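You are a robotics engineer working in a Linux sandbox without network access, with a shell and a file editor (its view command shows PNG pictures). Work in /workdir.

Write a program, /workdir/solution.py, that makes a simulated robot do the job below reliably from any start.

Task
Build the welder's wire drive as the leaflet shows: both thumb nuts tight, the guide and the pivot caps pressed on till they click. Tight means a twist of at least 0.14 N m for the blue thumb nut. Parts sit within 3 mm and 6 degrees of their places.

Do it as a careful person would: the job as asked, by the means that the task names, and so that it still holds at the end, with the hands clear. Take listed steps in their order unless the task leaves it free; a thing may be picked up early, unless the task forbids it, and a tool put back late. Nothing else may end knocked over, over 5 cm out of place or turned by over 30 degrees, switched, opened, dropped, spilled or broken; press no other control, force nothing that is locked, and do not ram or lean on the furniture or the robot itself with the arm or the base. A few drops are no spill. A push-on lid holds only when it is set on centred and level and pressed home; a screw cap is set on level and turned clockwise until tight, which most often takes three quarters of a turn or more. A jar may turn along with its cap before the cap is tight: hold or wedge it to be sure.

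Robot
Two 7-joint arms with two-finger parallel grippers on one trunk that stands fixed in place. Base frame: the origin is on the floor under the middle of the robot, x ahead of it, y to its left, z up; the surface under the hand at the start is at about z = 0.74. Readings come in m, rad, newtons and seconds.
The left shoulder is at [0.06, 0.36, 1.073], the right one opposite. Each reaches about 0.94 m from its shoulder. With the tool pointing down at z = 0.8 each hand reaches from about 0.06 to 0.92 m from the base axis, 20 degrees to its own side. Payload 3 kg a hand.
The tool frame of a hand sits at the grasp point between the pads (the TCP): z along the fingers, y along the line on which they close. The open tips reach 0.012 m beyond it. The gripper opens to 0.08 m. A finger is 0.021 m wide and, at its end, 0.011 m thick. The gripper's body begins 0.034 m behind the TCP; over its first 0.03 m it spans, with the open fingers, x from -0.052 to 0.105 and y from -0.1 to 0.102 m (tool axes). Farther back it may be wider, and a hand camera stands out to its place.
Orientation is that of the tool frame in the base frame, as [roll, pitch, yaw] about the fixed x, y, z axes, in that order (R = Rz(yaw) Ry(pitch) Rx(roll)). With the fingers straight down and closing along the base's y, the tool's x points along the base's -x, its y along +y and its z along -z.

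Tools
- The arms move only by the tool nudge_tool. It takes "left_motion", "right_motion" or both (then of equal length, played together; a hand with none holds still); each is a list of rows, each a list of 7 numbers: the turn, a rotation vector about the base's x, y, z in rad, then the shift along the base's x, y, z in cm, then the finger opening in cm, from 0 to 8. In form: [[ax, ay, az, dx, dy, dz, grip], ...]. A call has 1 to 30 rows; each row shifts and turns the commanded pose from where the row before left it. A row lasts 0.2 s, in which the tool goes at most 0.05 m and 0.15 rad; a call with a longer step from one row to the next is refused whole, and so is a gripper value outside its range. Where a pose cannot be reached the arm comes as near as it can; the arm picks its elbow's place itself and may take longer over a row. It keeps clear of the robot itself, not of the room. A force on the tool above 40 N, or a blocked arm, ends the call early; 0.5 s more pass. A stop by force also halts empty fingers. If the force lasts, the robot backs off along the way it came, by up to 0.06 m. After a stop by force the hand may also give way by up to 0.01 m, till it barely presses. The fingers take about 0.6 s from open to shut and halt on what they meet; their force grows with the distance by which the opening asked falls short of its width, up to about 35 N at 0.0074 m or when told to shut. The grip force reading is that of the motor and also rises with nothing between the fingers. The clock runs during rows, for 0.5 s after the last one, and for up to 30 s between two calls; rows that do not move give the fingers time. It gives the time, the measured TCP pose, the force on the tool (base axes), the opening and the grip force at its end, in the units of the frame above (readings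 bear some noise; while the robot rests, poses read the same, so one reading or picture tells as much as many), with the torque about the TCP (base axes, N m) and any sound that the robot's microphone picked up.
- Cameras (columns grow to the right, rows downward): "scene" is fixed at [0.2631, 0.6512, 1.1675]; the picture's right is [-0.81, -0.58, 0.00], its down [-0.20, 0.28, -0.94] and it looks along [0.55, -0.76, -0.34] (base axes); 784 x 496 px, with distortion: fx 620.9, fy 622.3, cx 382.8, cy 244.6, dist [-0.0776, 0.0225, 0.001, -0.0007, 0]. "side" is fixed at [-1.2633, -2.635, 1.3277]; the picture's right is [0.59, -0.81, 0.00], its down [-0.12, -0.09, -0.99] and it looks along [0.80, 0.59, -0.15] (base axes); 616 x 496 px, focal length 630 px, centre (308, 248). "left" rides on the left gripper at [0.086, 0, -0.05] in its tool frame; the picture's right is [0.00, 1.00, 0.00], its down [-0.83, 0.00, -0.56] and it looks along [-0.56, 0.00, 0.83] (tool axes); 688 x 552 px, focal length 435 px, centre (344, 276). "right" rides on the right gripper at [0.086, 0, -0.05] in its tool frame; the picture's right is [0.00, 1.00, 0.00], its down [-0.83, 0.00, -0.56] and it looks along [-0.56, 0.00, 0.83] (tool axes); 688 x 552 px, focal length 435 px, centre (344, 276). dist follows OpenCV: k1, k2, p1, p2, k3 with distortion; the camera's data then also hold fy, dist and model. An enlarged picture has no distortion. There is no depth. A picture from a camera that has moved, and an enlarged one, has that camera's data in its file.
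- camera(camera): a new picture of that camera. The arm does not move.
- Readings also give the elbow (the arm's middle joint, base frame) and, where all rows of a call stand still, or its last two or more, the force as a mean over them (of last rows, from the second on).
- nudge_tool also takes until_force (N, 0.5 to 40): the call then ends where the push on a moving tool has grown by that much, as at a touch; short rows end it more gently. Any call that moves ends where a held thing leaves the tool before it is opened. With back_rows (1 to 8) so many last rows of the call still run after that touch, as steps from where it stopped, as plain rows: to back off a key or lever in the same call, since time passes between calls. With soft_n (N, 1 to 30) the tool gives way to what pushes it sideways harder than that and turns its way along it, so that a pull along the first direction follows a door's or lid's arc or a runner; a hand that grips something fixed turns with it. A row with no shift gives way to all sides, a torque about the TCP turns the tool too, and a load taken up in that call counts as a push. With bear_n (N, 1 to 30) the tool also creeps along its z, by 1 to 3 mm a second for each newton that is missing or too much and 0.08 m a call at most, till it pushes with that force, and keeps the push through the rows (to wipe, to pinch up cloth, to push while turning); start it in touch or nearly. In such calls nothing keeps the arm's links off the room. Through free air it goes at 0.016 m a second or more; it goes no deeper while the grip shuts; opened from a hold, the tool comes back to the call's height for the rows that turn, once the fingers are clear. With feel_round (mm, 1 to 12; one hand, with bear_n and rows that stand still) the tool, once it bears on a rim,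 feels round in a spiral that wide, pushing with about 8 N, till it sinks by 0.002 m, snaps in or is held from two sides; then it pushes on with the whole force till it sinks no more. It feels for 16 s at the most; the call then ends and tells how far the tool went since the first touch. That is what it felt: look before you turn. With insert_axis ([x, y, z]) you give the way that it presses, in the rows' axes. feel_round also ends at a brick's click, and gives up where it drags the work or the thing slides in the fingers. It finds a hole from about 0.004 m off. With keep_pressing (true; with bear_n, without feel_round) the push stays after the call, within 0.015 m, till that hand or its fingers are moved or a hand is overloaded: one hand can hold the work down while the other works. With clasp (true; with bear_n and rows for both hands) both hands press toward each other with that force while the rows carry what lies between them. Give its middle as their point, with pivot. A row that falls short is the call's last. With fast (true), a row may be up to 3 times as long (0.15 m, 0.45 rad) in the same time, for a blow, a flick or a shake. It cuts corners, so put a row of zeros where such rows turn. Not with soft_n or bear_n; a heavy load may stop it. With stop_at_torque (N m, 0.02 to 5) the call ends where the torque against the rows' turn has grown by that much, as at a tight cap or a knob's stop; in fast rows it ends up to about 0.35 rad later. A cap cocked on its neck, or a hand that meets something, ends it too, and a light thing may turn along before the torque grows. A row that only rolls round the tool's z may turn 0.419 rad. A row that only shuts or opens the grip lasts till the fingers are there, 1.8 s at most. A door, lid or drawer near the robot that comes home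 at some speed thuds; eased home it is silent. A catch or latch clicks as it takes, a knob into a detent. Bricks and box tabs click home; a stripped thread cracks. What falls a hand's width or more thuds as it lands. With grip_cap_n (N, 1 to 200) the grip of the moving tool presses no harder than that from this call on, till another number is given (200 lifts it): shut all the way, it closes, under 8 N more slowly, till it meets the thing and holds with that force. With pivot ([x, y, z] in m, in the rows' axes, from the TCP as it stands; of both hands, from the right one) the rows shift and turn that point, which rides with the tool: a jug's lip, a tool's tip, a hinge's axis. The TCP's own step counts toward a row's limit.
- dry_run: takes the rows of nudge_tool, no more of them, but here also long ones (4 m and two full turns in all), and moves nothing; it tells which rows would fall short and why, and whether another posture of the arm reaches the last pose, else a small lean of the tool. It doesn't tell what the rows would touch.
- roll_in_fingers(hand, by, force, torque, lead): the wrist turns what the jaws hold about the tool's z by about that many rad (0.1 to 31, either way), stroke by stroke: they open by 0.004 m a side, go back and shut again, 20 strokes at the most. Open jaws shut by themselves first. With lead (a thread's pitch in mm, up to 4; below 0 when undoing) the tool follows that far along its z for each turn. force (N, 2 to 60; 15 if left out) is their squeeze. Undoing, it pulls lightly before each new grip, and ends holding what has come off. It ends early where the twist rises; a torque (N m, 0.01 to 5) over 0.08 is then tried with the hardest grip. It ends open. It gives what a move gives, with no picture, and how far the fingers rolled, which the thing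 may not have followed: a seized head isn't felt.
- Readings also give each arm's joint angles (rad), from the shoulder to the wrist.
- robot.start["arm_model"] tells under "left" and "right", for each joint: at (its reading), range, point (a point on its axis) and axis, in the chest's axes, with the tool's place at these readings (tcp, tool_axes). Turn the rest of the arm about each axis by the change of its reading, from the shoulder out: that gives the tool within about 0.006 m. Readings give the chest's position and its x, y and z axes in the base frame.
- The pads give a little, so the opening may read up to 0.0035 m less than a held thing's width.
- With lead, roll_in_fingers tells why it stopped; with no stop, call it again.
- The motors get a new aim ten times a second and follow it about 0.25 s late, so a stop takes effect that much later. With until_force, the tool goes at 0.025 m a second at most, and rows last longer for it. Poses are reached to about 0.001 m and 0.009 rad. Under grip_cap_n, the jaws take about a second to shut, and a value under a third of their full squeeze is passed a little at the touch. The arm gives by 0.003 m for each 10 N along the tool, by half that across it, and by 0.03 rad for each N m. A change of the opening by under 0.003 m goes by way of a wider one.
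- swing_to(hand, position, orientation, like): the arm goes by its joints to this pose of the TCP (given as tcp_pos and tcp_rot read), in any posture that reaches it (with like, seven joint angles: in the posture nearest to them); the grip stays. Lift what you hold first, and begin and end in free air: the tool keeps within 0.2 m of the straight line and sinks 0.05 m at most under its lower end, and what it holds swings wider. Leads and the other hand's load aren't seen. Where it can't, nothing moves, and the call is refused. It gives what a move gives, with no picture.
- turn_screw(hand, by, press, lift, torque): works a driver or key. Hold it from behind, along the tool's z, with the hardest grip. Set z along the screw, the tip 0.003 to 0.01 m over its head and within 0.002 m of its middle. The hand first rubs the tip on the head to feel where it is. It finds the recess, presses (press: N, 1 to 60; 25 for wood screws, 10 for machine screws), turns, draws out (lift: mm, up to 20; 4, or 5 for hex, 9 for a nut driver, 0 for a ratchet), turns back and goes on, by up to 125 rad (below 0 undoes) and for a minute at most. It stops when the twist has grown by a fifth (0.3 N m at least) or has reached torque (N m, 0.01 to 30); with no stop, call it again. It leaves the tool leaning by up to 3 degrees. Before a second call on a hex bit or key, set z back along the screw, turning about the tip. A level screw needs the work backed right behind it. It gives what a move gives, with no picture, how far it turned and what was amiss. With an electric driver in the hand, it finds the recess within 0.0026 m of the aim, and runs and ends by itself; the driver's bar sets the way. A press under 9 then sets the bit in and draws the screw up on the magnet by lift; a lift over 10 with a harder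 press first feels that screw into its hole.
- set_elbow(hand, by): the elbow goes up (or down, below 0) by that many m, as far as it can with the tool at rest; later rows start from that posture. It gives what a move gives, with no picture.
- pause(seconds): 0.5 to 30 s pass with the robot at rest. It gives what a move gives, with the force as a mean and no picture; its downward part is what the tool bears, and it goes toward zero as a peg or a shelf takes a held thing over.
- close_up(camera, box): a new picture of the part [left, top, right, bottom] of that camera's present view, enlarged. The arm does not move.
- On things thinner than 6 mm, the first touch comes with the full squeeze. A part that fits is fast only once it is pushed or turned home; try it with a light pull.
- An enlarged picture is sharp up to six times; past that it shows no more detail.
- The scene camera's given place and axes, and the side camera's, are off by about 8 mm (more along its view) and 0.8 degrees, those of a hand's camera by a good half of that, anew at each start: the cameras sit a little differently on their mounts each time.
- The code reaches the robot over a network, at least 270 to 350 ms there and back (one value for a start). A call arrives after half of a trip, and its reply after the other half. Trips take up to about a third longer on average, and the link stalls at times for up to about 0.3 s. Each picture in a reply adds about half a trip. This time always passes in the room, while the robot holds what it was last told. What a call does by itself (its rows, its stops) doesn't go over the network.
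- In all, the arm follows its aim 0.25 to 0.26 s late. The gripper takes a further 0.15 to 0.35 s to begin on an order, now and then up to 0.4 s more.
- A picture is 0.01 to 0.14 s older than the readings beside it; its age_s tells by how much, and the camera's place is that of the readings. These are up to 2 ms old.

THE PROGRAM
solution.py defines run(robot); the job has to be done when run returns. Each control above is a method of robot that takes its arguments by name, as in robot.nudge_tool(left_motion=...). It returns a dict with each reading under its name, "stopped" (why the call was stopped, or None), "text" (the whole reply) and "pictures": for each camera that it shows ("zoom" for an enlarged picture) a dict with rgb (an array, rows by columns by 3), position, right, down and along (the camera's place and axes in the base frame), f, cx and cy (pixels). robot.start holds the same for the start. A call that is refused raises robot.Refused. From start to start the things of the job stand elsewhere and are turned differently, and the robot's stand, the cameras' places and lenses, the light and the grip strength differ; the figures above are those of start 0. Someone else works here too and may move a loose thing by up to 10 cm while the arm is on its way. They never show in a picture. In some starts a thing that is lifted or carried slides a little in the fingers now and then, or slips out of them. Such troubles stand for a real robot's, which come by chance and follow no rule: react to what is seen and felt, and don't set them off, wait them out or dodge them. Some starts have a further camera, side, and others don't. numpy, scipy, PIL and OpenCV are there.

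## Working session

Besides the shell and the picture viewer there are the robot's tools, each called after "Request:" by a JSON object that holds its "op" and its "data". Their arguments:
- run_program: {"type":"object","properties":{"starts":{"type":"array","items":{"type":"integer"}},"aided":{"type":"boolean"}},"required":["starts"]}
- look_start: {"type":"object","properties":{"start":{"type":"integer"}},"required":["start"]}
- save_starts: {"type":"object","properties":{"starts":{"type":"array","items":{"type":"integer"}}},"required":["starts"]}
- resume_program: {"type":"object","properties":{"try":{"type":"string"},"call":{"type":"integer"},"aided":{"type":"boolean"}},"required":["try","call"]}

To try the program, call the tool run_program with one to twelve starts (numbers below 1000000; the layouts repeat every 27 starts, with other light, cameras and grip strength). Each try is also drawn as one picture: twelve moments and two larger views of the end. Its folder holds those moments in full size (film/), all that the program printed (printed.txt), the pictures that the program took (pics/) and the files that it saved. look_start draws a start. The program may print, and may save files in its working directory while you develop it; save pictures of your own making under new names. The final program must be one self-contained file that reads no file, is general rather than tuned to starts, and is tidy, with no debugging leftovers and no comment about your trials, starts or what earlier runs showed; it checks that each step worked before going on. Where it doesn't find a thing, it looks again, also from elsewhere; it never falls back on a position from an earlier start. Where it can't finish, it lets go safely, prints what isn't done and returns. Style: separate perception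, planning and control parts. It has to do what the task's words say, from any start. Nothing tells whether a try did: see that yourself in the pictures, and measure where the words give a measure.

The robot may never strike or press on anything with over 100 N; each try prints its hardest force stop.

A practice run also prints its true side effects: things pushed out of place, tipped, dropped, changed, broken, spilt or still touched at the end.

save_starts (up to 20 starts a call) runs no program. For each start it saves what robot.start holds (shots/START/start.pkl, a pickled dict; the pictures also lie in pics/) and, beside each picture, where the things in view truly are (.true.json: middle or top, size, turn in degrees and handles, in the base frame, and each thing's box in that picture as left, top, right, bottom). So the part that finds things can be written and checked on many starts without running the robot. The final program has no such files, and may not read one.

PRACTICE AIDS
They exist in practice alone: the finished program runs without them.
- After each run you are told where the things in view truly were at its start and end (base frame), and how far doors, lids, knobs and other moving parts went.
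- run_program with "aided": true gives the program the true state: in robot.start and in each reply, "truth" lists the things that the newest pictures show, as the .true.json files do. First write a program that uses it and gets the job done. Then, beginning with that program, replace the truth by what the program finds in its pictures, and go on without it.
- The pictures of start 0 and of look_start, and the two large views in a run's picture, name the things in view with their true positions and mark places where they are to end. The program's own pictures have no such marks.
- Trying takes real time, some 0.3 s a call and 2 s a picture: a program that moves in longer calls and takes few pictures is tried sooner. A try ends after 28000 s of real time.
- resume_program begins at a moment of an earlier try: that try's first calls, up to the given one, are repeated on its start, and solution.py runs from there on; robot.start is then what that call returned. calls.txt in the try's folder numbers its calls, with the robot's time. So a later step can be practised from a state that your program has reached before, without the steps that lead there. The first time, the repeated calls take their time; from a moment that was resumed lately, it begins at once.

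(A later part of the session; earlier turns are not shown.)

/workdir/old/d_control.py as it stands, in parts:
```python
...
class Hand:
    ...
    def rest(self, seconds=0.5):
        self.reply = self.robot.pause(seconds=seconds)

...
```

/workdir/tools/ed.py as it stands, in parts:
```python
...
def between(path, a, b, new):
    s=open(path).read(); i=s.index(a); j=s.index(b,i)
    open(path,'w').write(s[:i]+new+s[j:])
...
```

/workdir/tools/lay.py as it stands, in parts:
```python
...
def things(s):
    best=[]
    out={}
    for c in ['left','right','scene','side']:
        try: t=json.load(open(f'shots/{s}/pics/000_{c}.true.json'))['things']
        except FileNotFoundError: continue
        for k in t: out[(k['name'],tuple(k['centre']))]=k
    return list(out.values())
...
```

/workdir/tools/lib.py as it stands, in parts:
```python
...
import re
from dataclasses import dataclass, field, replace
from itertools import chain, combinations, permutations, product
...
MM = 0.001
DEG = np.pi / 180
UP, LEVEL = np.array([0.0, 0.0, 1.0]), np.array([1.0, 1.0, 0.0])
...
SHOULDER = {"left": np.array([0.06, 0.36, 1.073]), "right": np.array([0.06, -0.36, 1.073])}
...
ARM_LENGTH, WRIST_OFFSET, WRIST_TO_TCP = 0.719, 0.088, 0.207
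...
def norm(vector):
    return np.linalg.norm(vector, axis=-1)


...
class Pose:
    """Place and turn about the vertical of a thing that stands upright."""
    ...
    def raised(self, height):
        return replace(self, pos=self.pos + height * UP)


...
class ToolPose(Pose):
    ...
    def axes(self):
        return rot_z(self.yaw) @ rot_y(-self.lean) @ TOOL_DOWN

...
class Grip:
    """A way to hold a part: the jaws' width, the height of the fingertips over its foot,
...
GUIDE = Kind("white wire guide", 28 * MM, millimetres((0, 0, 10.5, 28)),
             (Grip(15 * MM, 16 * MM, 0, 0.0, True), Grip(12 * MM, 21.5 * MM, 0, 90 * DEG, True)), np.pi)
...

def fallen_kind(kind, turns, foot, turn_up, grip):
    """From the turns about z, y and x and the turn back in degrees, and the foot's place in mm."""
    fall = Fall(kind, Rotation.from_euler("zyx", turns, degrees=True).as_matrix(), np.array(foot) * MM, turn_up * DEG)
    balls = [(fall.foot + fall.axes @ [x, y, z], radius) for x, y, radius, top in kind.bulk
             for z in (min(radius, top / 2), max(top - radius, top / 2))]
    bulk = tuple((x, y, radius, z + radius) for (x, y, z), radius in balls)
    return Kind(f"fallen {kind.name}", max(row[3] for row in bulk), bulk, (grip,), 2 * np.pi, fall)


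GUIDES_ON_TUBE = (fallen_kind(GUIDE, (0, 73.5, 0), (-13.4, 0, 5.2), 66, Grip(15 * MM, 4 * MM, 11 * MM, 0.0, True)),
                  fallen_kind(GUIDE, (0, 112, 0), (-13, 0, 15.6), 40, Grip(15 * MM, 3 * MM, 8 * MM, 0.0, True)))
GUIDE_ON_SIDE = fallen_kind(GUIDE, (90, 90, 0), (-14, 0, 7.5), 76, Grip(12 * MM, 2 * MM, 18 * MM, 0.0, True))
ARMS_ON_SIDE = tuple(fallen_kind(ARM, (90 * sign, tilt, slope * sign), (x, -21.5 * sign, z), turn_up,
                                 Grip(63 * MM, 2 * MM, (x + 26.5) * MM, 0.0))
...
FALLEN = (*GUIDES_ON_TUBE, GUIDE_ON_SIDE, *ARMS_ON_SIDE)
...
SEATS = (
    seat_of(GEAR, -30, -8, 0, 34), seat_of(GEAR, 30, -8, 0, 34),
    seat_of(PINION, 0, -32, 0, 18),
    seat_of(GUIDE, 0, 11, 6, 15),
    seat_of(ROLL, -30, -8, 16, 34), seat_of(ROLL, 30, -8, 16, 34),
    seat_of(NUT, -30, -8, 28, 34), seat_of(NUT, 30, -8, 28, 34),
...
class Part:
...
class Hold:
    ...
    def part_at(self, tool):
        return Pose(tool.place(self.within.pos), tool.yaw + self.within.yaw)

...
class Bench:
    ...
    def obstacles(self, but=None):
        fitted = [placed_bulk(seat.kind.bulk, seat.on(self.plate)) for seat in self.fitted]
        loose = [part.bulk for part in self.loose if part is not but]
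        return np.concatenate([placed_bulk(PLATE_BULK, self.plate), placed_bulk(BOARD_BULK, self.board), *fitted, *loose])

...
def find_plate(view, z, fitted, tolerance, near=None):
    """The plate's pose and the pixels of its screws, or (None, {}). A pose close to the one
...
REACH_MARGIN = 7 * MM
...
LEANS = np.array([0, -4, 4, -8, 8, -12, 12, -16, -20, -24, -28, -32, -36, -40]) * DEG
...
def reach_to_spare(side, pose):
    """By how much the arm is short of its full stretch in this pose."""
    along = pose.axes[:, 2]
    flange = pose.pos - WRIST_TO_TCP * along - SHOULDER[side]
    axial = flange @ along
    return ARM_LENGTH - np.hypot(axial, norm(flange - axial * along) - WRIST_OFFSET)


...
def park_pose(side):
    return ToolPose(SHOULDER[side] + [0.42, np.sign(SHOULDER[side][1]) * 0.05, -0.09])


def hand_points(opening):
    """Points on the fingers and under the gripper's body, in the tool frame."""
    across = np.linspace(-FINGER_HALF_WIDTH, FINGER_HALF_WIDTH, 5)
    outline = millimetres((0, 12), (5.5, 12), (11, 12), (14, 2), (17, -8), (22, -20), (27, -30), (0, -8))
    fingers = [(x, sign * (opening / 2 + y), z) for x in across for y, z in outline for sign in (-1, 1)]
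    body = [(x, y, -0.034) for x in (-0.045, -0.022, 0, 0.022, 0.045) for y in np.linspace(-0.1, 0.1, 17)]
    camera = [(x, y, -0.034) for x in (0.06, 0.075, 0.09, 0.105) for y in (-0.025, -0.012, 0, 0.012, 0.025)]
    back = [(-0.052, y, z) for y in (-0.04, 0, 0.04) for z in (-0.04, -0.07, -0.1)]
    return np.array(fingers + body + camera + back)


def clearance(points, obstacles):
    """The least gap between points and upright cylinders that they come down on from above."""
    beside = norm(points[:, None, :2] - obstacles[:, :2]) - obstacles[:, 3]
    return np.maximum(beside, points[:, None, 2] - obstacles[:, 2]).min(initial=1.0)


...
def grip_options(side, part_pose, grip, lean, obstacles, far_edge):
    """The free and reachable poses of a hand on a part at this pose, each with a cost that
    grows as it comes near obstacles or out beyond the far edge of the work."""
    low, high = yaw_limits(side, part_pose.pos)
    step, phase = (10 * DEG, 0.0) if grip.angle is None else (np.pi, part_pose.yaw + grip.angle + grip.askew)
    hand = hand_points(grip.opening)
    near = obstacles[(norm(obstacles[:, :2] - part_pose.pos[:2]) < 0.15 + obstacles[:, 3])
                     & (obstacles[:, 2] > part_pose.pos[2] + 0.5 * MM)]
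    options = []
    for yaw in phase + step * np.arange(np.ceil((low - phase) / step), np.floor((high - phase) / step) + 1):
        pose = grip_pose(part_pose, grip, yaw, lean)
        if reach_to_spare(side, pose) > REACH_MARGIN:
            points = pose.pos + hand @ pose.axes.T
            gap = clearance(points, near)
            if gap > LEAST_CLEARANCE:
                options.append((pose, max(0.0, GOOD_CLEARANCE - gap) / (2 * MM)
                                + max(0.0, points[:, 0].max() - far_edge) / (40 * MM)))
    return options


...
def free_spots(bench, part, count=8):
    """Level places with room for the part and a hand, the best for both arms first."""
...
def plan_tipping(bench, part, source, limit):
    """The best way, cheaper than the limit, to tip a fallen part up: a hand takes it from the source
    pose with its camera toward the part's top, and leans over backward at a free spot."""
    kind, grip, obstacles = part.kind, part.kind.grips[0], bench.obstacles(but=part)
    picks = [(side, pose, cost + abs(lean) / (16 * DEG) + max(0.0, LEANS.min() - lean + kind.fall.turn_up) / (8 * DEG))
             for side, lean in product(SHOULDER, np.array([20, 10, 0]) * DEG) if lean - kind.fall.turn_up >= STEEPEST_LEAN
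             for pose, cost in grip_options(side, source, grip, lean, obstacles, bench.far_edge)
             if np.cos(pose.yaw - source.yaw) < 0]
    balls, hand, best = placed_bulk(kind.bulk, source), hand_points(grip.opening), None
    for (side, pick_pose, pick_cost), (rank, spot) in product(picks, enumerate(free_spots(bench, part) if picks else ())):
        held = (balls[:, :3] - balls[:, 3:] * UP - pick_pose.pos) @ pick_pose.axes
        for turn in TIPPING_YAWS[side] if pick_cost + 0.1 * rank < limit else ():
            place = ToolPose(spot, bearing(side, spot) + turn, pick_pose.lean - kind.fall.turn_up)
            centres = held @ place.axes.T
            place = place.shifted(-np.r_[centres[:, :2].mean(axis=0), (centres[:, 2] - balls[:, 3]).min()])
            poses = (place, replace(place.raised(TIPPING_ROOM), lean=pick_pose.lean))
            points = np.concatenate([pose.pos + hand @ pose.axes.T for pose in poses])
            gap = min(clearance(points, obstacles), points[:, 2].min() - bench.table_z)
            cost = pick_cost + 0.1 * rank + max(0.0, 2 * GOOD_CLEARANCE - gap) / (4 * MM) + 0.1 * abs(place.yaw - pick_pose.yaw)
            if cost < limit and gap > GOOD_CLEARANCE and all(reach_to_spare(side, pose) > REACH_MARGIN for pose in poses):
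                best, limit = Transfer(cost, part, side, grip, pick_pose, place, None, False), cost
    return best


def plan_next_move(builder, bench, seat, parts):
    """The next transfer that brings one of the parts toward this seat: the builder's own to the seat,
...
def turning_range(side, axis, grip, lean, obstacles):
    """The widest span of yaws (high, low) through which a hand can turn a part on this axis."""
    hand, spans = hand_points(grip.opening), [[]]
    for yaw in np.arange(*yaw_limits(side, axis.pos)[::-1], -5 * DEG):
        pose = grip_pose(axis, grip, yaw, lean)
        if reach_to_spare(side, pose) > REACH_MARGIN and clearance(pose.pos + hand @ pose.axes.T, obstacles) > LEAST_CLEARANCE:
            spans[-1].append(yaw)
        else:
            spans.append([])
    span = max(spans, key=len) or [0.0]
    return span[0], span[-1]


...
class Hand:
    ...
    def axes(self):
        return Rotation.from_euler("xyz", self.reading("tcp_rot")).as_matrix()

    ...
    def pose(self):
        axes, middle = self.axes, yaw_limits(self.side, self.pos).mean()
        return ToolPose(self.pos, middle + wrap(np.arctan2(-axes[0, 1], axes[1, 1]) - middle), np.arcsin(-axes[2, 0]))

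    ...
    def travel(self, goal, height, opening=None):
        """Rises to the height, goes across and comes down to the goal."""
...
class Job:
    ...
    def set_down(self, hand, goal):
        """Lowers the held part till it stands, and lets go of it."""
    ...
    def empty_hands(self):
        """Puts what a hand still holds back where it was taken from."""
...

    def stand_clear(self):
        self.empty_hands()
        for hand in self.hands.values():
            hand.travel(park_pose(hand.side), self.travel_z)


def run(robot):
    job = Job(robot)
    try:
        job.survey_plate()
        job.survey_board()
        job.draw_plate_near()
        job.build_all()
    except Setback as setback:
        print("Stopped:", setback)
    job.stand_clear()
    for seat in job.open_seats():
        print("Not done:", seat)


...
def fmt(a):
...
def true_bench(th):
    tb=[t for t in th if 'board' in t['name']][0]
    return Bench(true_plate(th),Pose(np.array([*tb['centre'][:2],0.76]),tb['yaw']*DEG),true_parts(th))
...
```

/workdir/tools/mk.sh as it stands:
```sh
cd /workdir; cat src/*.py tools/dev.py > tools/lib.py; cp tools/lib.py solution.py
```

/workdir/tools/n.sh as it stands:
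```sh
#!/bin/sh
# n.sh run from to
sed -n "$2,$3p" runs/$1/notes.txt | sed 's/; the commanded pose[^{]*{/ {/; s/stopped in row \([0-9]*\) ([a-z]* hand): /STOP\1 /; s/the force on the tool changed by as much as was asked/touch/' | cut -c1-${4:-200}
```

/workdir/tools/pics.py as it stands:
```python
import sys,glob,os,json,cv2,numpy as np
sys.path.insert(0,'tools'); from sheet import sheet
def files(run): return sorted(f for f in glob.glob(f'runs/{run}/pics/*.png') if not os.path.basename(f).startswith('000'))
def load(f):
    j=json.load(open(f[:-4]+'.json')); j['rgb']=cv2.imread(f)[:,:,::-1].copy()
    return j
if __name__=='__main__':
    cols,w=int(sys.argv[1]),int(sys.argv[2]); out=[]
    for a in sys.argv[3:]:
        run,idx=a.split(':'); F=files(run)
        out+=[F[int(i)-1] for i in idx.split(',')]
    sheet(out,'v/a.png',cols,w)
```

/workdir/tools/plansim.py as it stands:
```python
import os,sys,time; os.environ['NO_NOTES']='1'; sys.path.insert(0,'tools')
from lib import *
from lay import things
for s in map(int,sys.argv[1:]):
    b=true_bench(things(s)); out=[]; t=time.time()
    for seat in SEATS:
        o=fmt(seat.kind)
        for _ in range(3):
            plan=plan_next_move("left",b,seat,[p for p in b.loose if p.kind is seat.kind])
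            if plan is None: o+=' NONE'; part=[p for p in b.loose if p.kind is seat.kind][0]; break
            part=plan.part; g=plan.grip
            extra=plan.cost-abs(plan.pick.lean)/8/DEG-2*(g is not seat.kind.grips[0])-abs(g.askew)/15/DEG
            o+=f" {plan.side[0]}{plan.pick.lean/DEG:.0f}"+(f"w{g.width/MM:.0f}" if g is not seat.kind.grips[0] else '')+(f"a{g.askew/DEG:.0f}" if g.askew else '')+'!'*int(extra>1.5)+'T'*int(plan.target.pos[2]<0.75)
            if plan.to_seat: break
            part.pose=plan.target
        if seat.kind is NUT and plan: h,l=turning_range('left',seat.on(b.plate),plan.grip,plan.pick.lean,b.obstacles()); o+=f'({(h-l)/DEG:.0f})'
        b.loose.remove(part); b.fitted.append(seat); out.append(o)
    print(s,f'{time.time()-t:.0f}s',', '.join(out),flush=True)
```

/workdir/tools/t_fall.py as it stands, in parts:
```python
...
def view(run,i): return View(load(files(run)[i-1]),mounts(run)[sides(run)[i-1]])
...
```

Request:
{"op": "run_program", "data": {"starts": [8,19,21,23]}}

```text
start 8: the program ran to its end; ended at 307 s after 116 calls; force stops 0; side effects: none; picture: runs/019_start8/film.png
truly, at the start (base frame, m): drive plate middle [0.771, 0.165, 0.787], turned -139.0 degrees; brass pinion middle [0.632, -0.127, 0.77], turned -102.0 degrees; black roll gear middle [0.656, -0.04, 0.768], turned -102.0 degrees; silver feed roll middle [0.614, -0.21, 0.766], turned -102.0 degrees; red pressure arm middle [0.739, -0.029, 0.773], turned 167.0 degrees; black roll gear middle [0.717, -0.087, 0.768], turned 105.0 degrees; silver feed roll middle [0.682, -0.225, 0.766], turned -102.0 degrees; red pressure arm middle [0.828, -0.153, 0.773], turned -90.0 degrees; blue thumb nut middle [0.691, -0.139, 0.77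], turned -102.0 degrees; yellow pivot cap middle [0.751, -0.201, 0.767], turned -102.0 degrees; blue thumb nut middle [0.796, -0.237, 0.77], turned -89.0 degrees; yellow pivot cap middle [0.74, -0.248, 0.767], turned -102.0 degrees; white wire guide middle [0.841, -0.078, 0.774], turned -132.0 degrees; drive parts board middle [0.721, -0.141, 0.75], turned -102.0 degrees
truly, at the end (base frame, m): drive plate middle [0.778, 0.168, 0.787], turned -138.0 degrees; brass pinion middle [0.632, -0.127, 0.77], turned -102.0 degrees; black roll gear middle [0.656, -0.04, 0.768], turned -102.0 degrees; silver feed roll middle [0.614, -0.21, 0.766], turned -102.0 degrees; red pressure arm middle [0.739, -0.029, 0.773], turned 167.0 degrees; black roll gear middle [0.717, -0.087, 0.768], turned 105.0 degrees; silver feed roll middle [0.682, -0.225, 0.766], turned -102.0 degrees; red pressure arm middle [0.621, 0.075, 0.753], turned -96.0 degrees; blue thumb nut middle [0.691, -0.139, 0.77], turned -102.0 degrees; yellow pivot cap middle [0.751, -0.201, 0.767], turned -102.0 degrees; blue thumb nut middle [0.796, -0.237, 0.77], turned -89.0 degrees; yellow pivot cap middle [0.74, -0.248, 0.767], turned -102.0 degrees; white wire guide middle [0.718, 0.045, 0.749], turned 87.0 degrees; drive parts board middle [0.721, -0.141, 0.75], turned -102.0 degrees
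no topple white wire guide
red pressure arm ['armF3 tip10', 'stands'] pic 32
white wire guide ['NOPLAN guideF1'] pic 43

start 19: the program ran to its end; ended at 792 s after 344 calls; force stops 0; side effects: none; picture: runs/019_start19/film.png
truly, at the start (base frame, m): drive plate middle [0.671, 0.436, 0.787], turned 32.0 degrees; brass pinion middle [0.629, 0.003, 0.77], turned -7.0 degrees; black roll gear middle [0.666, 0.082, 0.768], turned -100.0 degrees; silver feed roll middle [0.637, -0.058, 0.766], turned -8.0 degrees; red pressure arm middle [0.838, 0.041, 0.773], turned -100.0 degrees; black roll gear middle [0.722, 0.041, 0.768], turned 170.0 degrees; silver feed roll middle [0.698, -0.102, 0.766], turned -100.0 degrees; red pressure arm middle [0.816, -0.072, 0.773], turned 63.0 degrees; blue thumb nut middle [0.704, -0.016, 0.77], turned -100.0 degrees; yellow pivot cap middle [0.789, 0.053, 0.767], turned -24.0 degrees; blue thumb nut middle [0.738, 0.094, 0.77], turned -152.0 degrees; yellow pivot cap middle [0.737, -0.135, 0.767], turned 27.0 degrees; white wire guide middle [0.731, -0.06, 0.774], turned 47.0 degrees; drive parts board middle [0.734, -0.017, 0.75], turned -100.0 degrees
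truly, at the end (base frame, m): drive plate middle [0.671, 0.436, 0.787], turned 32.0 degrees; brass pinion middle [0.629, 0.003, 0.77], turned -7.0 degrees; black roll gear middle [0.666, 0.082, 0.768], turned -100.0 degrees; silver feed roll middle [0.637, -0.058, 0.766], turned -8.0 degrees; red pressure arm middle [0.838, 0.041, 0.773], turned -100.0 degrees; black roll gear middle [0.722, 0.041, 0.768], turned 170.0 degrees; silver feed roll middle [0.698, -0.102, 0.766], turned -100.0 degrees; red pressure arm middle [0.559, 0.252, 0.753], turned 145.0 degrees; blue thumb nut middle [0.704, -0.016, 0.77], turned -100.0 degrees; yellow pivot cap middle [0.789, 0.053, 0.767], turned -24.0 degrees; blue thumb nut middle [0.738, 0.094, 0.77], turned -152.0 degrees; yellow pivot cap middle [0.737, -0.135, 0.767], turned 27.0 degrees; white wire guide middle [0.572, 0.115, 0.754], turned 93.0 degrees
white wire guide ['guideF0 tip20', 'stands'] pic 23
red pressure arm ['armF6 tip0', 'armF5 stage', "the fallen red pressure arm wasn't gripped well", 'armF5 stage', 'armF5 tip20', 'armF3 tip20', 'stands'] pic 77
white wire guide ['guideF2 stage', 'guideF2 tip20', 'stands'] pic 95
red pressure arm ['armF5 tip20', 'the left hand was stopped on its way: stopped in row 13 (left hand): t', 'armF5 tip10', 'stands'] pic 113

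start 21: the program ran to its end; ended at 458 s after 179 calls; force stops 0; side effects: none; picture: runs/019_start21/film.png
truly, at the start (base frame, m): drive plate middle [0.719, 0.283, 0.787], turned 1.0 degrees; brass pinion middle [0.657, -0.131, 0.77], turned 4.0 degrees; black roll gear middle [0.623, -0.022, 0.768], turned -66.0 degrees; silver feed roll middle [0.689, -0.184, 0.766], turned -66.0 degrees; red pressure arm middle [0.789, 0.041, 0.773], turned -66.0 degrees; black roll gear middle [0.7, -0.029, 0.768], turned 30.0 degrees; silver feed roll middle [0.732, -0.137, 0.766], turned 152.0 degrees; red pressure arm middle [0.837, -0.043, 0.773], turned -83.0 degrees; blue thumb nut middle [0.71, -0.082, 0.77], turned -66.0 degrees; yellow pivot cap middle [0.688, 0.026, 0.767], turned 31.0 degrees; blue thumb nut middle [0.763, -0.059, 0.77], turned -66.0 degrees; yellow pivot cap middle [0.83, -0.113, 0.767], turned 175.0 degrees; white wire guide middle [0.773, -0.109, 0.774], turned 116.0 degrees; drive parts board middle [0.735, -0.066, 0.75], turned -66.0 degrees
truly, at the end (base frame, m): drive plate middle [0.719, 0.283, 0.787], turned 1.0 degrees; brass pinion middle [0.657, -0.131, 0.77], turned 4.0 degrees; black roll gear middle [0.623, -0.022, 0.768], turned -66.0 degrees; silver feed roll middle [0.689, -0.184, 0.766], turned -66.0 degrees; red pressure arm middle [0.647, 0.098, 0.753], turned -98.0 degrees; black roll gear middle [0.7, -0.029, 0.768], turned 30.0 degrees; silver feed roll middle [0.732, -0.137, 0.766], turned 152.0 degrees; red pressure arm middle [0.837, -0.043, 0.773], turned -83.0 degrees; blue thumb nut middle [0.71, -0.082, 0.77], turned -66.0 degrees; yellow pivot cap middle [0.688, 0.026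, 0.767], turned 31.0 degrees; blue thumb nut middle [0.763, -0.059, 0.77], turned -66.0 degrees; yellow pivot cap middle [0.83, -0.113, 0.767], turned 175.0 degrees; white wire guide middle [0.631, -0.085, 0.774], turned -104.0 degrees
white wire guide ['guideF0 tip20', 'stands'] pic 23
red pressure arm ['armF3 tip10', 'stands'] pic 42
white wire guide ['guideF2 tip20', 'stands'] pic 57
topple setback the red pressure arm isn't where it was
red pressure arm ['stands'] pic 64

start 23: the program ran to its end; ended at 278 s after 115 calls; force stops 0; side effects: none; picture: runs/019_start23/film.png
truly, at the start (base frame, m): drive plate middle [0.664, 0.273, 0.787], turned -180.0 degrees; brass pinion middle [0.627, -0.028, 0.77], turned -97.0 degrees; black roll gear middle [0.692, -0.046, 0.768], turned -91.0 degrees; silver feed roll middle [0.644, 0.07, 0.766], turned -175.0 degrees; red pressure arm middle [0.837, 0.05, 0.773], turned -99.0 degrees; black roll gear middle [0.707, 0.018, 0.768], turned 85.0 degrees; silver feed roll middle [0.651, -0.122, 0.766], turned 23.0 degrees; red pressure arm middle [0.805, -0.078, 0.773], turned -97.0 degrees; blue thumb nut middle [0.792, 0.068, 0.77], turned 21.0 degrees; yellow pivot cap middle [0.753, -0.09, 0.767], turned -97.0 degrees; blue thumb nut middle [0.745, -0.042, 0.77], turned -97.0 degrees; yellow pivot cap middle [0.756, 0.016, 0.767], turned 51.0 degrees; white wire guide middle [0.797, -0.154, 0.774], turned -172.0 degrees; drive parts board middle [0.717, -0.034, 0.75], turned -97.0 degrees
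truly, at the end (base frame, m): drive plate middle [0.664, 0.273, 0.787], turned -180.0 degrees; brass pinion middle [0.627, -0.028, 0.77], turned -97.0 degrees; black roll gear middle [0.692, -0.046, 0.768], turned -91.0 degrees; silver feed roll middle [0.644, 0.07, 0.766], turned -175.0 degrees; red pressure arm middle [0.837, 0.05, 0.773], turned -99.0 degrees; black roll gear middle [0.707, 0.018, 0.768], turned 85.0 degrees; silver feed roll middle [0.651, -0.122, 0.766], turned 23.0 degrees; red pressure arm middle [0.576, 0.138, 0.752], turned 59.0 degrees; blue thumb nut middle [0.792, 0.068, 0.77], turned 21.0 degrees; yellow pivot cap middle [0.753, -0.09, 0.767], turned -97.0 degrees; blue thumb nut middle [0.745, -0.042, 0.77], turned -97.0 degrees; yellow pivot cap middle [0.756, 0.016, 0.767], turned 51.0 degrees; white wire guide middle [0.615, -0.081, 0.774], turned 128.0 degrees
white wire guide ['guideF1 tip10', 'guideF0 tip20', 'stands'] pic 34
red pressure arm ['NOPLAN armF3'] pic 40
```

```bash
cd /workdir && grep -n "SETBACK\|^PLAN\|^tipped" runs/019_start8/notes.txt runs/019_start19/notes.txt | cut -d: -f2- | tr -s ' ' | cut -c1-220; grep -n "STOP\|stopped in" runs/019_start8/notes.txt | cut -c1-150; cat > tools/t_tip2.py <<'E'
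from t_fall import *
import re,sys
from lay import things
run=sys.argv[1]; s=int(run.split('start')[1])%27; b=true_bench(things(s))
L=open(f'runs/{run}/notes.txt').read().split('\n'); st=[l for l in L if l.startswith('stock')][-1]
name,pos=re.findall(r'(\w+F\d)\[([^]]*)\]',st)[0]; yaw=float([l for l in L if l.startswith('identify '+name)][-1].split()[-1])
kind=FALLEN[int(name[-1])]
have=[np.array(p.split(),float) for n,p in re.findall(r' (\w+)\[([^]]*)\]',st)]
b.loose=[p for p in b.loose if min(norm(p.pose.pos[:2]*1000-h[:2]) for h in have)<5]
g=Part(kind,Pose(np.array(pos.split(),float)*MM,yaw*DEG)); b.loose.append(g); print(name,pos,yaw,len(b.loose))
for side in SHOULDER:
    print(side,[(round(lean/DEG),[(round(p.yaw/DEG),round(c,1)) for p,c in o]) for lean in [20*DEG,*LEANS] if (o:=grip_options(side,g.pose,kind.grips[0],lean,b.obstacles(but=g),b.far_edge))])
print([np.round(x*1000) for x in free_spots(b,g)])
print(fmt(plan_next_move('left',b,[x for x in SEATS if x.kind is kind.standing][0],[g])))
E
cd tools; sh -c 'cd ..; sh tools/mk.sh'; python3 t_tip2.py 019_start8 | sed 's/np.float64//g; s/array//g'; python3 t_tip2.py 019_start23 | sed 's/np.float64//g; s/array//g';  python3 t_tip2.py 018_start1 | sed 's/np.float64//g; s/array//g'
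```

```text
189:PLAN arm right cost 4.0 w63 askew 0 seat False lean 10 yaw 66->177 at [636. 65. 756.] to [632. 76. 774.] armF3 -56.0
203:tipped [-0.59 0.33 -3.04] -56.21
282:PLAN guide None
168:PLAN guide left cost 3.4 w15 askew 0 seat False lean 20 yaw -44->-145 at [686. -56. 779.] to [574. 113. 769.] guideF0 -46.0
182:tipped [-0.64 -0.1 -0.59] -46.18
229:PLAN arm right cost 0.5 w63 askew 0 seat False lean 0 yaw 68->146 at [567. 181. 754.] to [604. 189. 764.] armF6 -35.0
243:tipped [ 0.11 0.31 -0.09] -29.91
347:PLAN arm right cost 0.2 w63 askew 0 seat False lean 0 yaw 136->60 at [604. 188. 754.] to [567. 183. 740.] armF5 
356:SETBACK the fallen red pressure arm wasn't gripped well
372:PLAN arm left cost 0.3 w63 askew 0 seat False lean 0 yaw -46->-120 at [684. 196. 754.] to [567. 183. 740.] armF5 
389:PLAN arm right cost 2.2 w63 askew 0 seat False lean 20 yaw 60->147 at [561. 174. 757.] to [572. 183. 775.] armF5 -46.0
403:tipped [-0.3 -0.23 19.34] -35.18
447:PLAN arm left cost 2.2 w63 askew 0 seat False lean 20 yaw -23->-158 at [516. 210. 757.] to [573. 195. 775.] armF3 -46.0
460:tipped [-0.47 0.04 -0.95] -46.12
516:PLAN guide right cost 4.0 w12 askew 0 seat False lean -16 yaw 107->30 at [581. 64. 756.] to [575. 114. 740.] guideF2 
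534:PLAN guide right cost 3.5 w12 askew 0 seat False lean 20 yaw 30->183 at [558. 105. 757.] to [571. 114. 775.] guideF2 -56.0
547:tipped [0.41 0.08 1.23] -55.86
595:PLAN arm left cost 2.6 w63 askew 0 seat False lean 20 yaw -67->-159 at [582. 208. 757.] to [580. 182. 775.] armF5 -46.0
606:SETBACK the left hand was stopped on its way: stopped in row 13 (left hand): the held thing left the tool; the commanded pose is now the measured one
624:PLAN arm left cost 3.1 w63 askew 0 seat False lean 10 yaw -132->-131 at [623. 194. 755.] to [568. 260. 773.] armF5 -56.0
637:tipped [-0.02 0.21 -2.35] -55.98
202:play r t162.5 p[631.2  76.4 771.1] y177 F[-0.4, -1.2, 1.3] M[0.02, -0.03, 0.0] o61.7 g25.7 stopped in row 13 (right hand): the force on the tool c
246:play r t230.5 p[688.4  34.6 773.4] y3 F[-0.6, 0.0, -0.3] M[0.03, -0.03, 0.08] o10.8 g26.1 stopped in row 15 (right hand): the force on the tool ch
guideF1 718.  41. 741. 171.73 11
left []
right []
[([701.,  35., 740.]), ([617.,  47., 740.]), ([653.,  47., 740.]), ([629.,  71., 740.]), ([641.,  95., 740.]), ([665.,  71., 740.]), ([665., -97., 760.]), ([629., 119., 740.])]
None
armF3 569. 138. 740. 150.92 11
left [(0, [(-209, (1.8)), (-29, (1.8))])]
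right [(0, [(-29, (1.8)), (151, (1.8))])]
[([571., 146., 740.]), ([667., 146., 740.]), ([691., 158., 740.]), ([ 715., -118.,  760.]), ([715., 170., 740.]), ([727., 146., 740.]), ([751., 158., 740.]), ([775., 146., 740.])]
right cost 1.9 w63 askew 0 seat False lean 0 yaw -29->30 at [562. 142. 754.] to [564. 139. 740.] armF3 
armF3 761. -22. 760. 233.12 11
left []
right []
[([756., -29., 760.]), ([768., -53., 760.]), ([744., -65., 760.]), ([780., -77., 760.]), ([792., 115., 740.]), ([804., -89., 760.]), ([804., 139., 740.]), ([792., 163., 740.])]
None
```

```bash
cd /workdir && sh tools/n.sh 019_start8 194 248 150 | grep "^play" | awk 'NR<9||NR>17'; echo; sh tools/n.sh 019_start19 240 246 330;  sh tools/n.sh 019_start19 400 405 330; sh tools/n.sh 019_start19 350 356 200
```

```text
play r t145.9 p[639.8  63.2 791.3] y67 F[-0.4, 1.0, 0.7] M[0.04, 0.03, -0.01] o72.3 g0.1  {} [ 1.56 -0.4  -0.97]
play r t148.3 p[637.8  64.  756.3] y67 F[-0.5, -0.5, 0.5] M[-0.01, 0.02, 0.04] o72.3 g0.1  {'until_force': 5} [-0.44  0.4   0.03]
play r t150.3 p[637.9  63.8 756.3] y67 F[0.1, -0.2, -0.7] M[-0.02, -0.04, 0.01] o61.7 g26.4  {} [-0.21  0.08  0.02]
play r t155.7 p[632.   75.8 799. ] y177 F[0.1, -0.4, -1.4] M[0.01, -0.02, -0.01] o61.7 g26.2  {} [ 0.21 -0.27  0.13]
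play r t159.0 p[631.7  75.7 793.9] y177 F[0.4, -0.4, -0.6] M[-0.01, -0.01, -0.02] o61.7 g25.4  {} [-0.09 -0.37 -0.24]
play r t162.5 p[631.2  76.4 771.1] y177 F[-0.4, -1.2, 1.3] M[0.02, -0.03, 0.0] o61.7 g25.7 STOP13 touch {'until_force': 2.5} [-0.59  0.33  1.96]
play r t164.3 p[631.7  75.5 771. ] y177 F[0.1, -0.1, 0.3] M[0.02, 0.01, 0.01] o71.9 g0.0  {} [ 0.5 -0.9 -0.1]
play r t170.0 p[632.5  74.9 883. ] y178 F[0.7, -0.6, 0.6] M[0.04, -0.01, 0.02] o71.9 g0.1  {} [ 0.8  -0.6   0.46]
play r t215.2 p[839.5 -77.3 797. ] y139 F[0.1, -0.2, -0.2] M[0.0, 0.0, 0.0] o21.4 g0.2  {'until_force': 5} [-0.11 -0.86 -0.94]
play r t216.6 p[839.5 -77.  797.2] y139 F[0.0, -0.5, 0.2] M[-0.04, -0.02, 0.05] o10.9 g26.1  {} [-0.07 -0.3  -0.46]
play r t222.4 p[635.5   0.5 823.3] y3 F[0.2, 0.3, -0.6] M[0.02, -0.01, 0.0] o10.9 g26.4  {} [ 0.72 -0.13 -0.22]
play r t226.5 p[687.9  33.8 812.9] y3 F[0.3, 0.7, 0.8] M[0.0, -0.02, -0.04] o10.8 g25.7  {} [-0.41 -0.42  0.48]
play r t230.5 p[688.4  34.6 773.4] y3 F[-0.6, 0.0, -0.3] M[0.03, -0.03, 0.08] o10.8 g26.1 STOP15 touch {'until_force': 3} [0.09 0.38 2.98]
play r t231.9 p[688.5  34.4 773.4] y3 F[0.1, 0.3, 0.7] M[-0.01, 0.0, 0.01] o20.8 g0.1  {} [ 0.1 -0.2  0. ]
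play r t234.3 p[689.2  34.8 882.2] y3 F[-0.4, -1.0, 0.5] M[0.0, -0.03, 0.02] o20.8 g0.0  {} [ 0.7   0.4  -0.38]

play r t233.1 p[604.  189.1 785.4] y146 F[0.4, -0.2, 0.2] M[-0.01, 0.01, 0.0] o62.1 g30.7  {} [-0.19  0.21  1.5 ]
play r t235.1 p[604.2 189.3 785. ] y146 F[-0.2, -0.4, -0.2] M[0.01, -0.05, 0.0] o62.1 g30.7 right hand out of reach, approached as far as the arm can: row 6 (row 6: the arm would meet the other arm; short by 0.0 m and 0.087 rad) {} [0.01 0.41 0.51]
play r t238.6 p[604.3 189.2 764.4] y146 F[0.6, -0.4, -0.1] M[0.04, -0.04, 0.0] o62.1 g30.6 STOP13 touch {'until_force': 2.5} [0.11 0.31 4.91]
tipped [ 0.11  0.31 -0.09] -29.91
play r t240.1 p[604.3 189.2 764.5] y146 F[0.7, 0.6, 0.3] M[0.01, 0.01, 0.03] o71.8 g0.1  {} [0.  0.  0.1]
play r t241.4 p[603.9 189.6 782.1] y146 F[0.4, -0.6, 0.6] M[0.0, 0.02, -0.02] o71.8 g0.0 right hand out of reach, approached as far as the arm can: row 2 (row 2: the arm would meet the other arm; short by 0.02 m and 0.0 rad) {} [ -0.4    0.4  -99.53]
play r t242.5 p[603.9 189.5 781.7] y146 F[0.3, -0.5, 0.0] M[0.01, 0.0, -0.01] o71.8 g0.1 right hand out of reach, approached as far as the arm can: row 1 (row 1: the arm would meet the other arm; short by 0.019 m and 0.0 rad) {} [  46.3    46.69 -130.82]
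play r t408.7 p[570.6 182.1 788.3] y147 F[-0.3, 0.4, -0.2] M[0.0, 0.01, 0.02] o61.8 g31.3  {} [-1.   -0.43  0.3 ]
play r t411.3 p[571.4 182.7 795.1] y147 F[-0.2, -0.3, -0.3] M[-0.02, -0.01, -0.01] o61.8 g30.7 right hand out of reach, approached as far as the arm can: row 9 (row 9: the arm would meet the other arm; short by 0.0 m and 0.07 rad) {} [-0.2   0.17  0.64]
play r t412.5 p[571.3 182.3 793.8] y147 F[-0.4, 0.2, -0.4] M[-0.01, 0.01, 0.0] o61.8 g30.7 right hand out of reach, approached as far as the arm can: row 2 (row 2: the arm would meet the other arm; short by 0.001 m and 0.087 rad) {'until_force': 2.5} [-0.3  -0.23 24.34]
tipped [-0.3  -0.23 19.34] -35.18
play r t414.0 p[571.3 182.3 793.9] y147 F[-0.1, -0.5, 0.5] M[-0.02, 0.0, 0.0] o72.0 g0.1  {} [0.  0.  0.1]
play r t415.1 p[571.3 182.2 793.8] y147 F[0.8, 0.4, 0.2] M[0.01, 0.0, 0.0] o72.0 g0.1 right hand out of reach, approached as far as the arm can: row 1 (row 1: the arm would meet the other arm; short by 0.017 m and 0.0 rad) {} [  0.    -0.1  -87.79]
pic 53 right
locate armF5 0.51 [-0.8 -1.6  0. ]
play r t339.0 p[604.4 187.1 790.1] y136 F[1.0, 0.3, 0.3] M[0.0, -0.01, 0.01] o71.8 g0.0  {} [ 1.32 -0.16  0.44]
play r t341.5 p[603.  186.6 753.1] y137 F[0.6, -0.2, -0.1] M[-0.01, -0.02, -0.02] o71.8 g0.1  {'until_force': 5} [-0.08 -0.66 -0.56]
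play r t343.3 p[602.7 186.7 754.1] y137 F[-0.5, 0.5, 0.1] M[0.03, -0.02, 0.01] o0.0 g24.8  {} [-0.36 -0.36  0.61]
play r t345.0 p[602.6 186.7 754.1] y137 F[0.7, 0.8, -0.1] M[-0.02, 0.02, -0.02] o72.1 g0.1  {} [-0.35 -0.25  0.42]
SETBACK the fallen red pressure arm wasn't gripped well
```

```bash
cd /workdir/tools && python3 - <<'E'
from t_fall import *
run='019_start8'; L=open(f'runs/{run}/notes.txt').read().split('\n'); ln={int(l.split()[1]):n+1 for n,l in enumerate(L) if l.startswith('pic ')}
for i in range(11,len(files(run))+1):
    v=view(run,i); p,s=find_plate(v,0.786,[],3*MM)
    if p: print(i,ln[i],np.round(p.pos[:2]*1000,1),round(p.yaw/DEG,1),len(s))
E
cd ..; sh tools/n.sh 019_start8 155 186 130 | grep "^play\|^pic"
```

```text
11 35 [750.8 186.6] -139.1 4
12 38 [750.9 186.8] -139.1 4
13 41 [750.8 187.1] -139.1 4
21 171 [753.7 186.2] -139.2 2
28 207 [753.9 186.2] -139.2 2
36 250 [759.6 188.7] -137.6 2
39 264 [759.1 188.6] -137.5 2
pic 18 right
play r t86.5 p[ 825.5 -149.6  813.9] y181 F[-0.2, -0.4, 0.7] M[0.02, 0.0, 0.01] o71.9 g0.1  {} [-0.31  1.78 -0.58]
pic 19 right
play r t89.1 p[ 826.4 -151.   789.8] y180 F[0.2, 0.2, -0.4] M[-0.02, -0.03, 0.0] o71.9 g0.0  {'until_force': 5} [ 0.59  0.44 -0.18
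play r t91.0 p[ 826.3 -150.9  789.9] y181 F[0.0, -0.8, 2.3] M[-0.09, 0.02, 0.0] o62.2 g25.9  {} [ 0.31  0.41 -0.02]
pic 20 right
play r t96.8 p[592.8  44.5 800.3] y55 F[0.5, 0.1, -0.8] M[0.01, -0.05, -0.01] o62.2 g26.3  {} [-0.91  0.42  0.7 ]
play r t100.6 p[628.4  69.3 821.3] y54 F[-0.2, -0.2, -0.5] M[0.0, 0.0, 0.01] o62.2 g26.1  {} [ 0.06 -0.99  0.21]
play r t104.4 p[628.   69.8 778.6] y54 F[0.1, -0.8, -0.5] M[-0.03, 0.01, 0.0] o62.2 g25.8  {'until_force': 3} [-0.34 -0.49 -0.49]
play r t105.8 p[628.7  69.7 778.6] y54 F[-0.6, 0.1, 0.1] M[0.03, 0.0, -0.03] o72.3 g0.1  {} [ 0.46 -0.44 -0.34]
play r t108.3 p[629.1  68.4 882.6] y54 F[-0.9, -0.3, 0.1] M[-0.01, 0.01, 0.01] o72.3 g0.2  {} [ 0.4 -1.3  0. ]
play r t110.5 p[576.4  29.2 913.7] y37 F[0.1, 0.7, 0.3] M[0.0, -0.01, 0.01] o72.3 g0.1  {} [-0.11  0.38  0.21]
pic 21 right
play r t117.0 p[ 480.5 -410.4  982.9] y0 F[0.3, 1.2, 0.1] M[0.02, -0.03, 0.01] o72.3 g0.1  {} [ 0.5  -0.38 -0.14]
play l t119.6 p[487.6 199.3 882.1] y32 F[0.0, -0.3, 0.3] M[0.01, -0.04, 0.0] o80.2 g0.0  {} [-0.42  0.23 -0.45]
pic 22 left
play l t123.8 p[495.8 236.1 881.2] y-58 F[0.7, -0.1, 0.6] M[-0.06, -0.02, 0.04] o80.2 g0.1  {} [-0.64  0.6  -1.39]
pic 23 left
play l t130.1 p[618.8  71.6 883.8] y24 F[-0.3, 1.0, 0.2] M[0.0, 0.0, 0.0] o80.2 g0.0  {} [0.14 1.4  1.24]
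pic 24 left
play l t134.2 p[631.5 105.4 882.2] y-65 F[-1.3, 0.7, 0.3] M[0.0, 0.0, 0.0] o80.2 g0.1  {} [-0.32  0.17 -0.35]
pic 25 left
```

```bash
cd /workdir && python3 - <<'E'
import sys; sys.path.insert(0,'tools'); from ed import *
sub(A,'def fallen_kind(kind, turns, foot, turn_up, grip):','def fallen_kind(kind, turns, foot, turn_up, *grips):')
sub(A,'bulk, (grip,), 2 * np.pi, fall)','bulk, grips, 2 * np.pi, fall)')
between(A,'GUIDES_ON_TUBE = ','ARMS_ON_SIDE = ','''END_TO_END = Grip(30 * MM, 3 * MM, 0.0, 90 * DEG, True)
GUIDES_ON_TUBE = (fallen_kind(GUIDE, (0, 73.5, 0), (-13.4, 0, 5.2), 66, Grip(15 * MM, 4 * MM, 11 * MM, 0.0, True), END_TO_END),
                  fallen_kind(GUIDE, (0, 112, 0), (-13, 0, 15.6), 40, Grip(15 * MM, 3 * MM, 8 * MM, 0.0, True), END_TO_END))
GUIDE_ON_SIDE = fallen_kind(GUIDE, (90, 90, 0), (-14, 0, 7.5), 76, Grip(12 * MM, 2 * MM, 18 * MM, 0.0, True), END_TO_END)
''')
sub(C,'''def hand_points(''','''def can_work(side, pose):
    """Whether the arm reaches this pose, and stays clear of the other one at rest."""
    other = park_pose("right" if side == "left" else "left").pos
    hand = np.array([pose.pos, pose.pos - WRIST_TO_TCP * pose.axes[:, 2]])
    return reach_to_spare(side, pose) > REACH_MARGIN and norm((hand - other) * LEVEL).min() > 0.24


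def hand_points(''')
sub(C,'''        if reach_to_spare(side, pose) > REACH_MARGIN:
            points''','''        if can_work(side, pose):
            points''')
sub(C,'all(reach_to_spare(side, pose) > REACH_MARGIN for pose in poses)','all(can_work(side, pose) for pose in poses)')
sub(C,'if reach_to_spare(side, pose) > REACH_MARGIN and clearance(','if can_work(side, pose) and clearance(')
between(J,'    def stand_clear(self):','def run(robot)','''    def stand_clear(self):
        """Sets down what is still held, and takes both hands back from the work."""
        with suppress(Setback):
            self.empty_hands()
        for hand in self.hands.values():
            with suppress(Setback):
                if hand.hold:
                    self.set_down(hand, hand.pose.raised(self.bench.table_z - hand.hold.part_at(hand.pose).pos[2]))
                hand.travel(park_pose(hand.side), self.travel_z)


''')
sub(A,'from dataclasses import','from contextlib import suppress\nfrom dataclasses import')
E
sh tools/mk.sh; cd tools; python3 t_tip2.py 019_start8 | tail -1; cd ..; python3 tools/plansim.py 19 20 21 23 25 2>&1 | cut -c1-260
```

```text
right cost 3.6 w30 askew 0 seat False lean 0 yaw 82->90 at [718.  41. 756.] to [617.  47. 740.] guideF1 
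19 2s gear l4, gear l0, pinion l0, guide l0, roll l0, roll l0, nut l0(295), nut l0(295), arm r0! l0, arm l-16w63! l0, cap l0, cap r0 l0
20 3s gear l-4, gear l12, pinion l0, guide r4w12 l0, roll r0 l0, roll r0 l0, nut r0 l0(295), nut r0 l0(295), arm r12 l0!, arm r-20w63! l4!, cap r0 l0, cap r0 l4
21 1s gear l-4, gear l0, pinion l0, guide r0 l0, roll r0 l0, roll r0 l0, nut l0(295), nut r0 l0(295), arm l0!, arm r-16w63 l0, cap l0, cap r8 l0
23 2s gear l0, gear l0, pinion l0, guide r0 l0, roll l0, roll l0, nut l0(295), nut l0(295), arm r8! l0, arm l-16w63! l0, cap l0, cap l12
25 3s gear l0, gear l0, pinion l0, guide r0 l0, roll r0 l0, roll r0 l0, nut r0 l0(295), nut r0 l0(295), arm r12w63 l0, arm r-32w63 l0, cap l12, cap r0 l0
```

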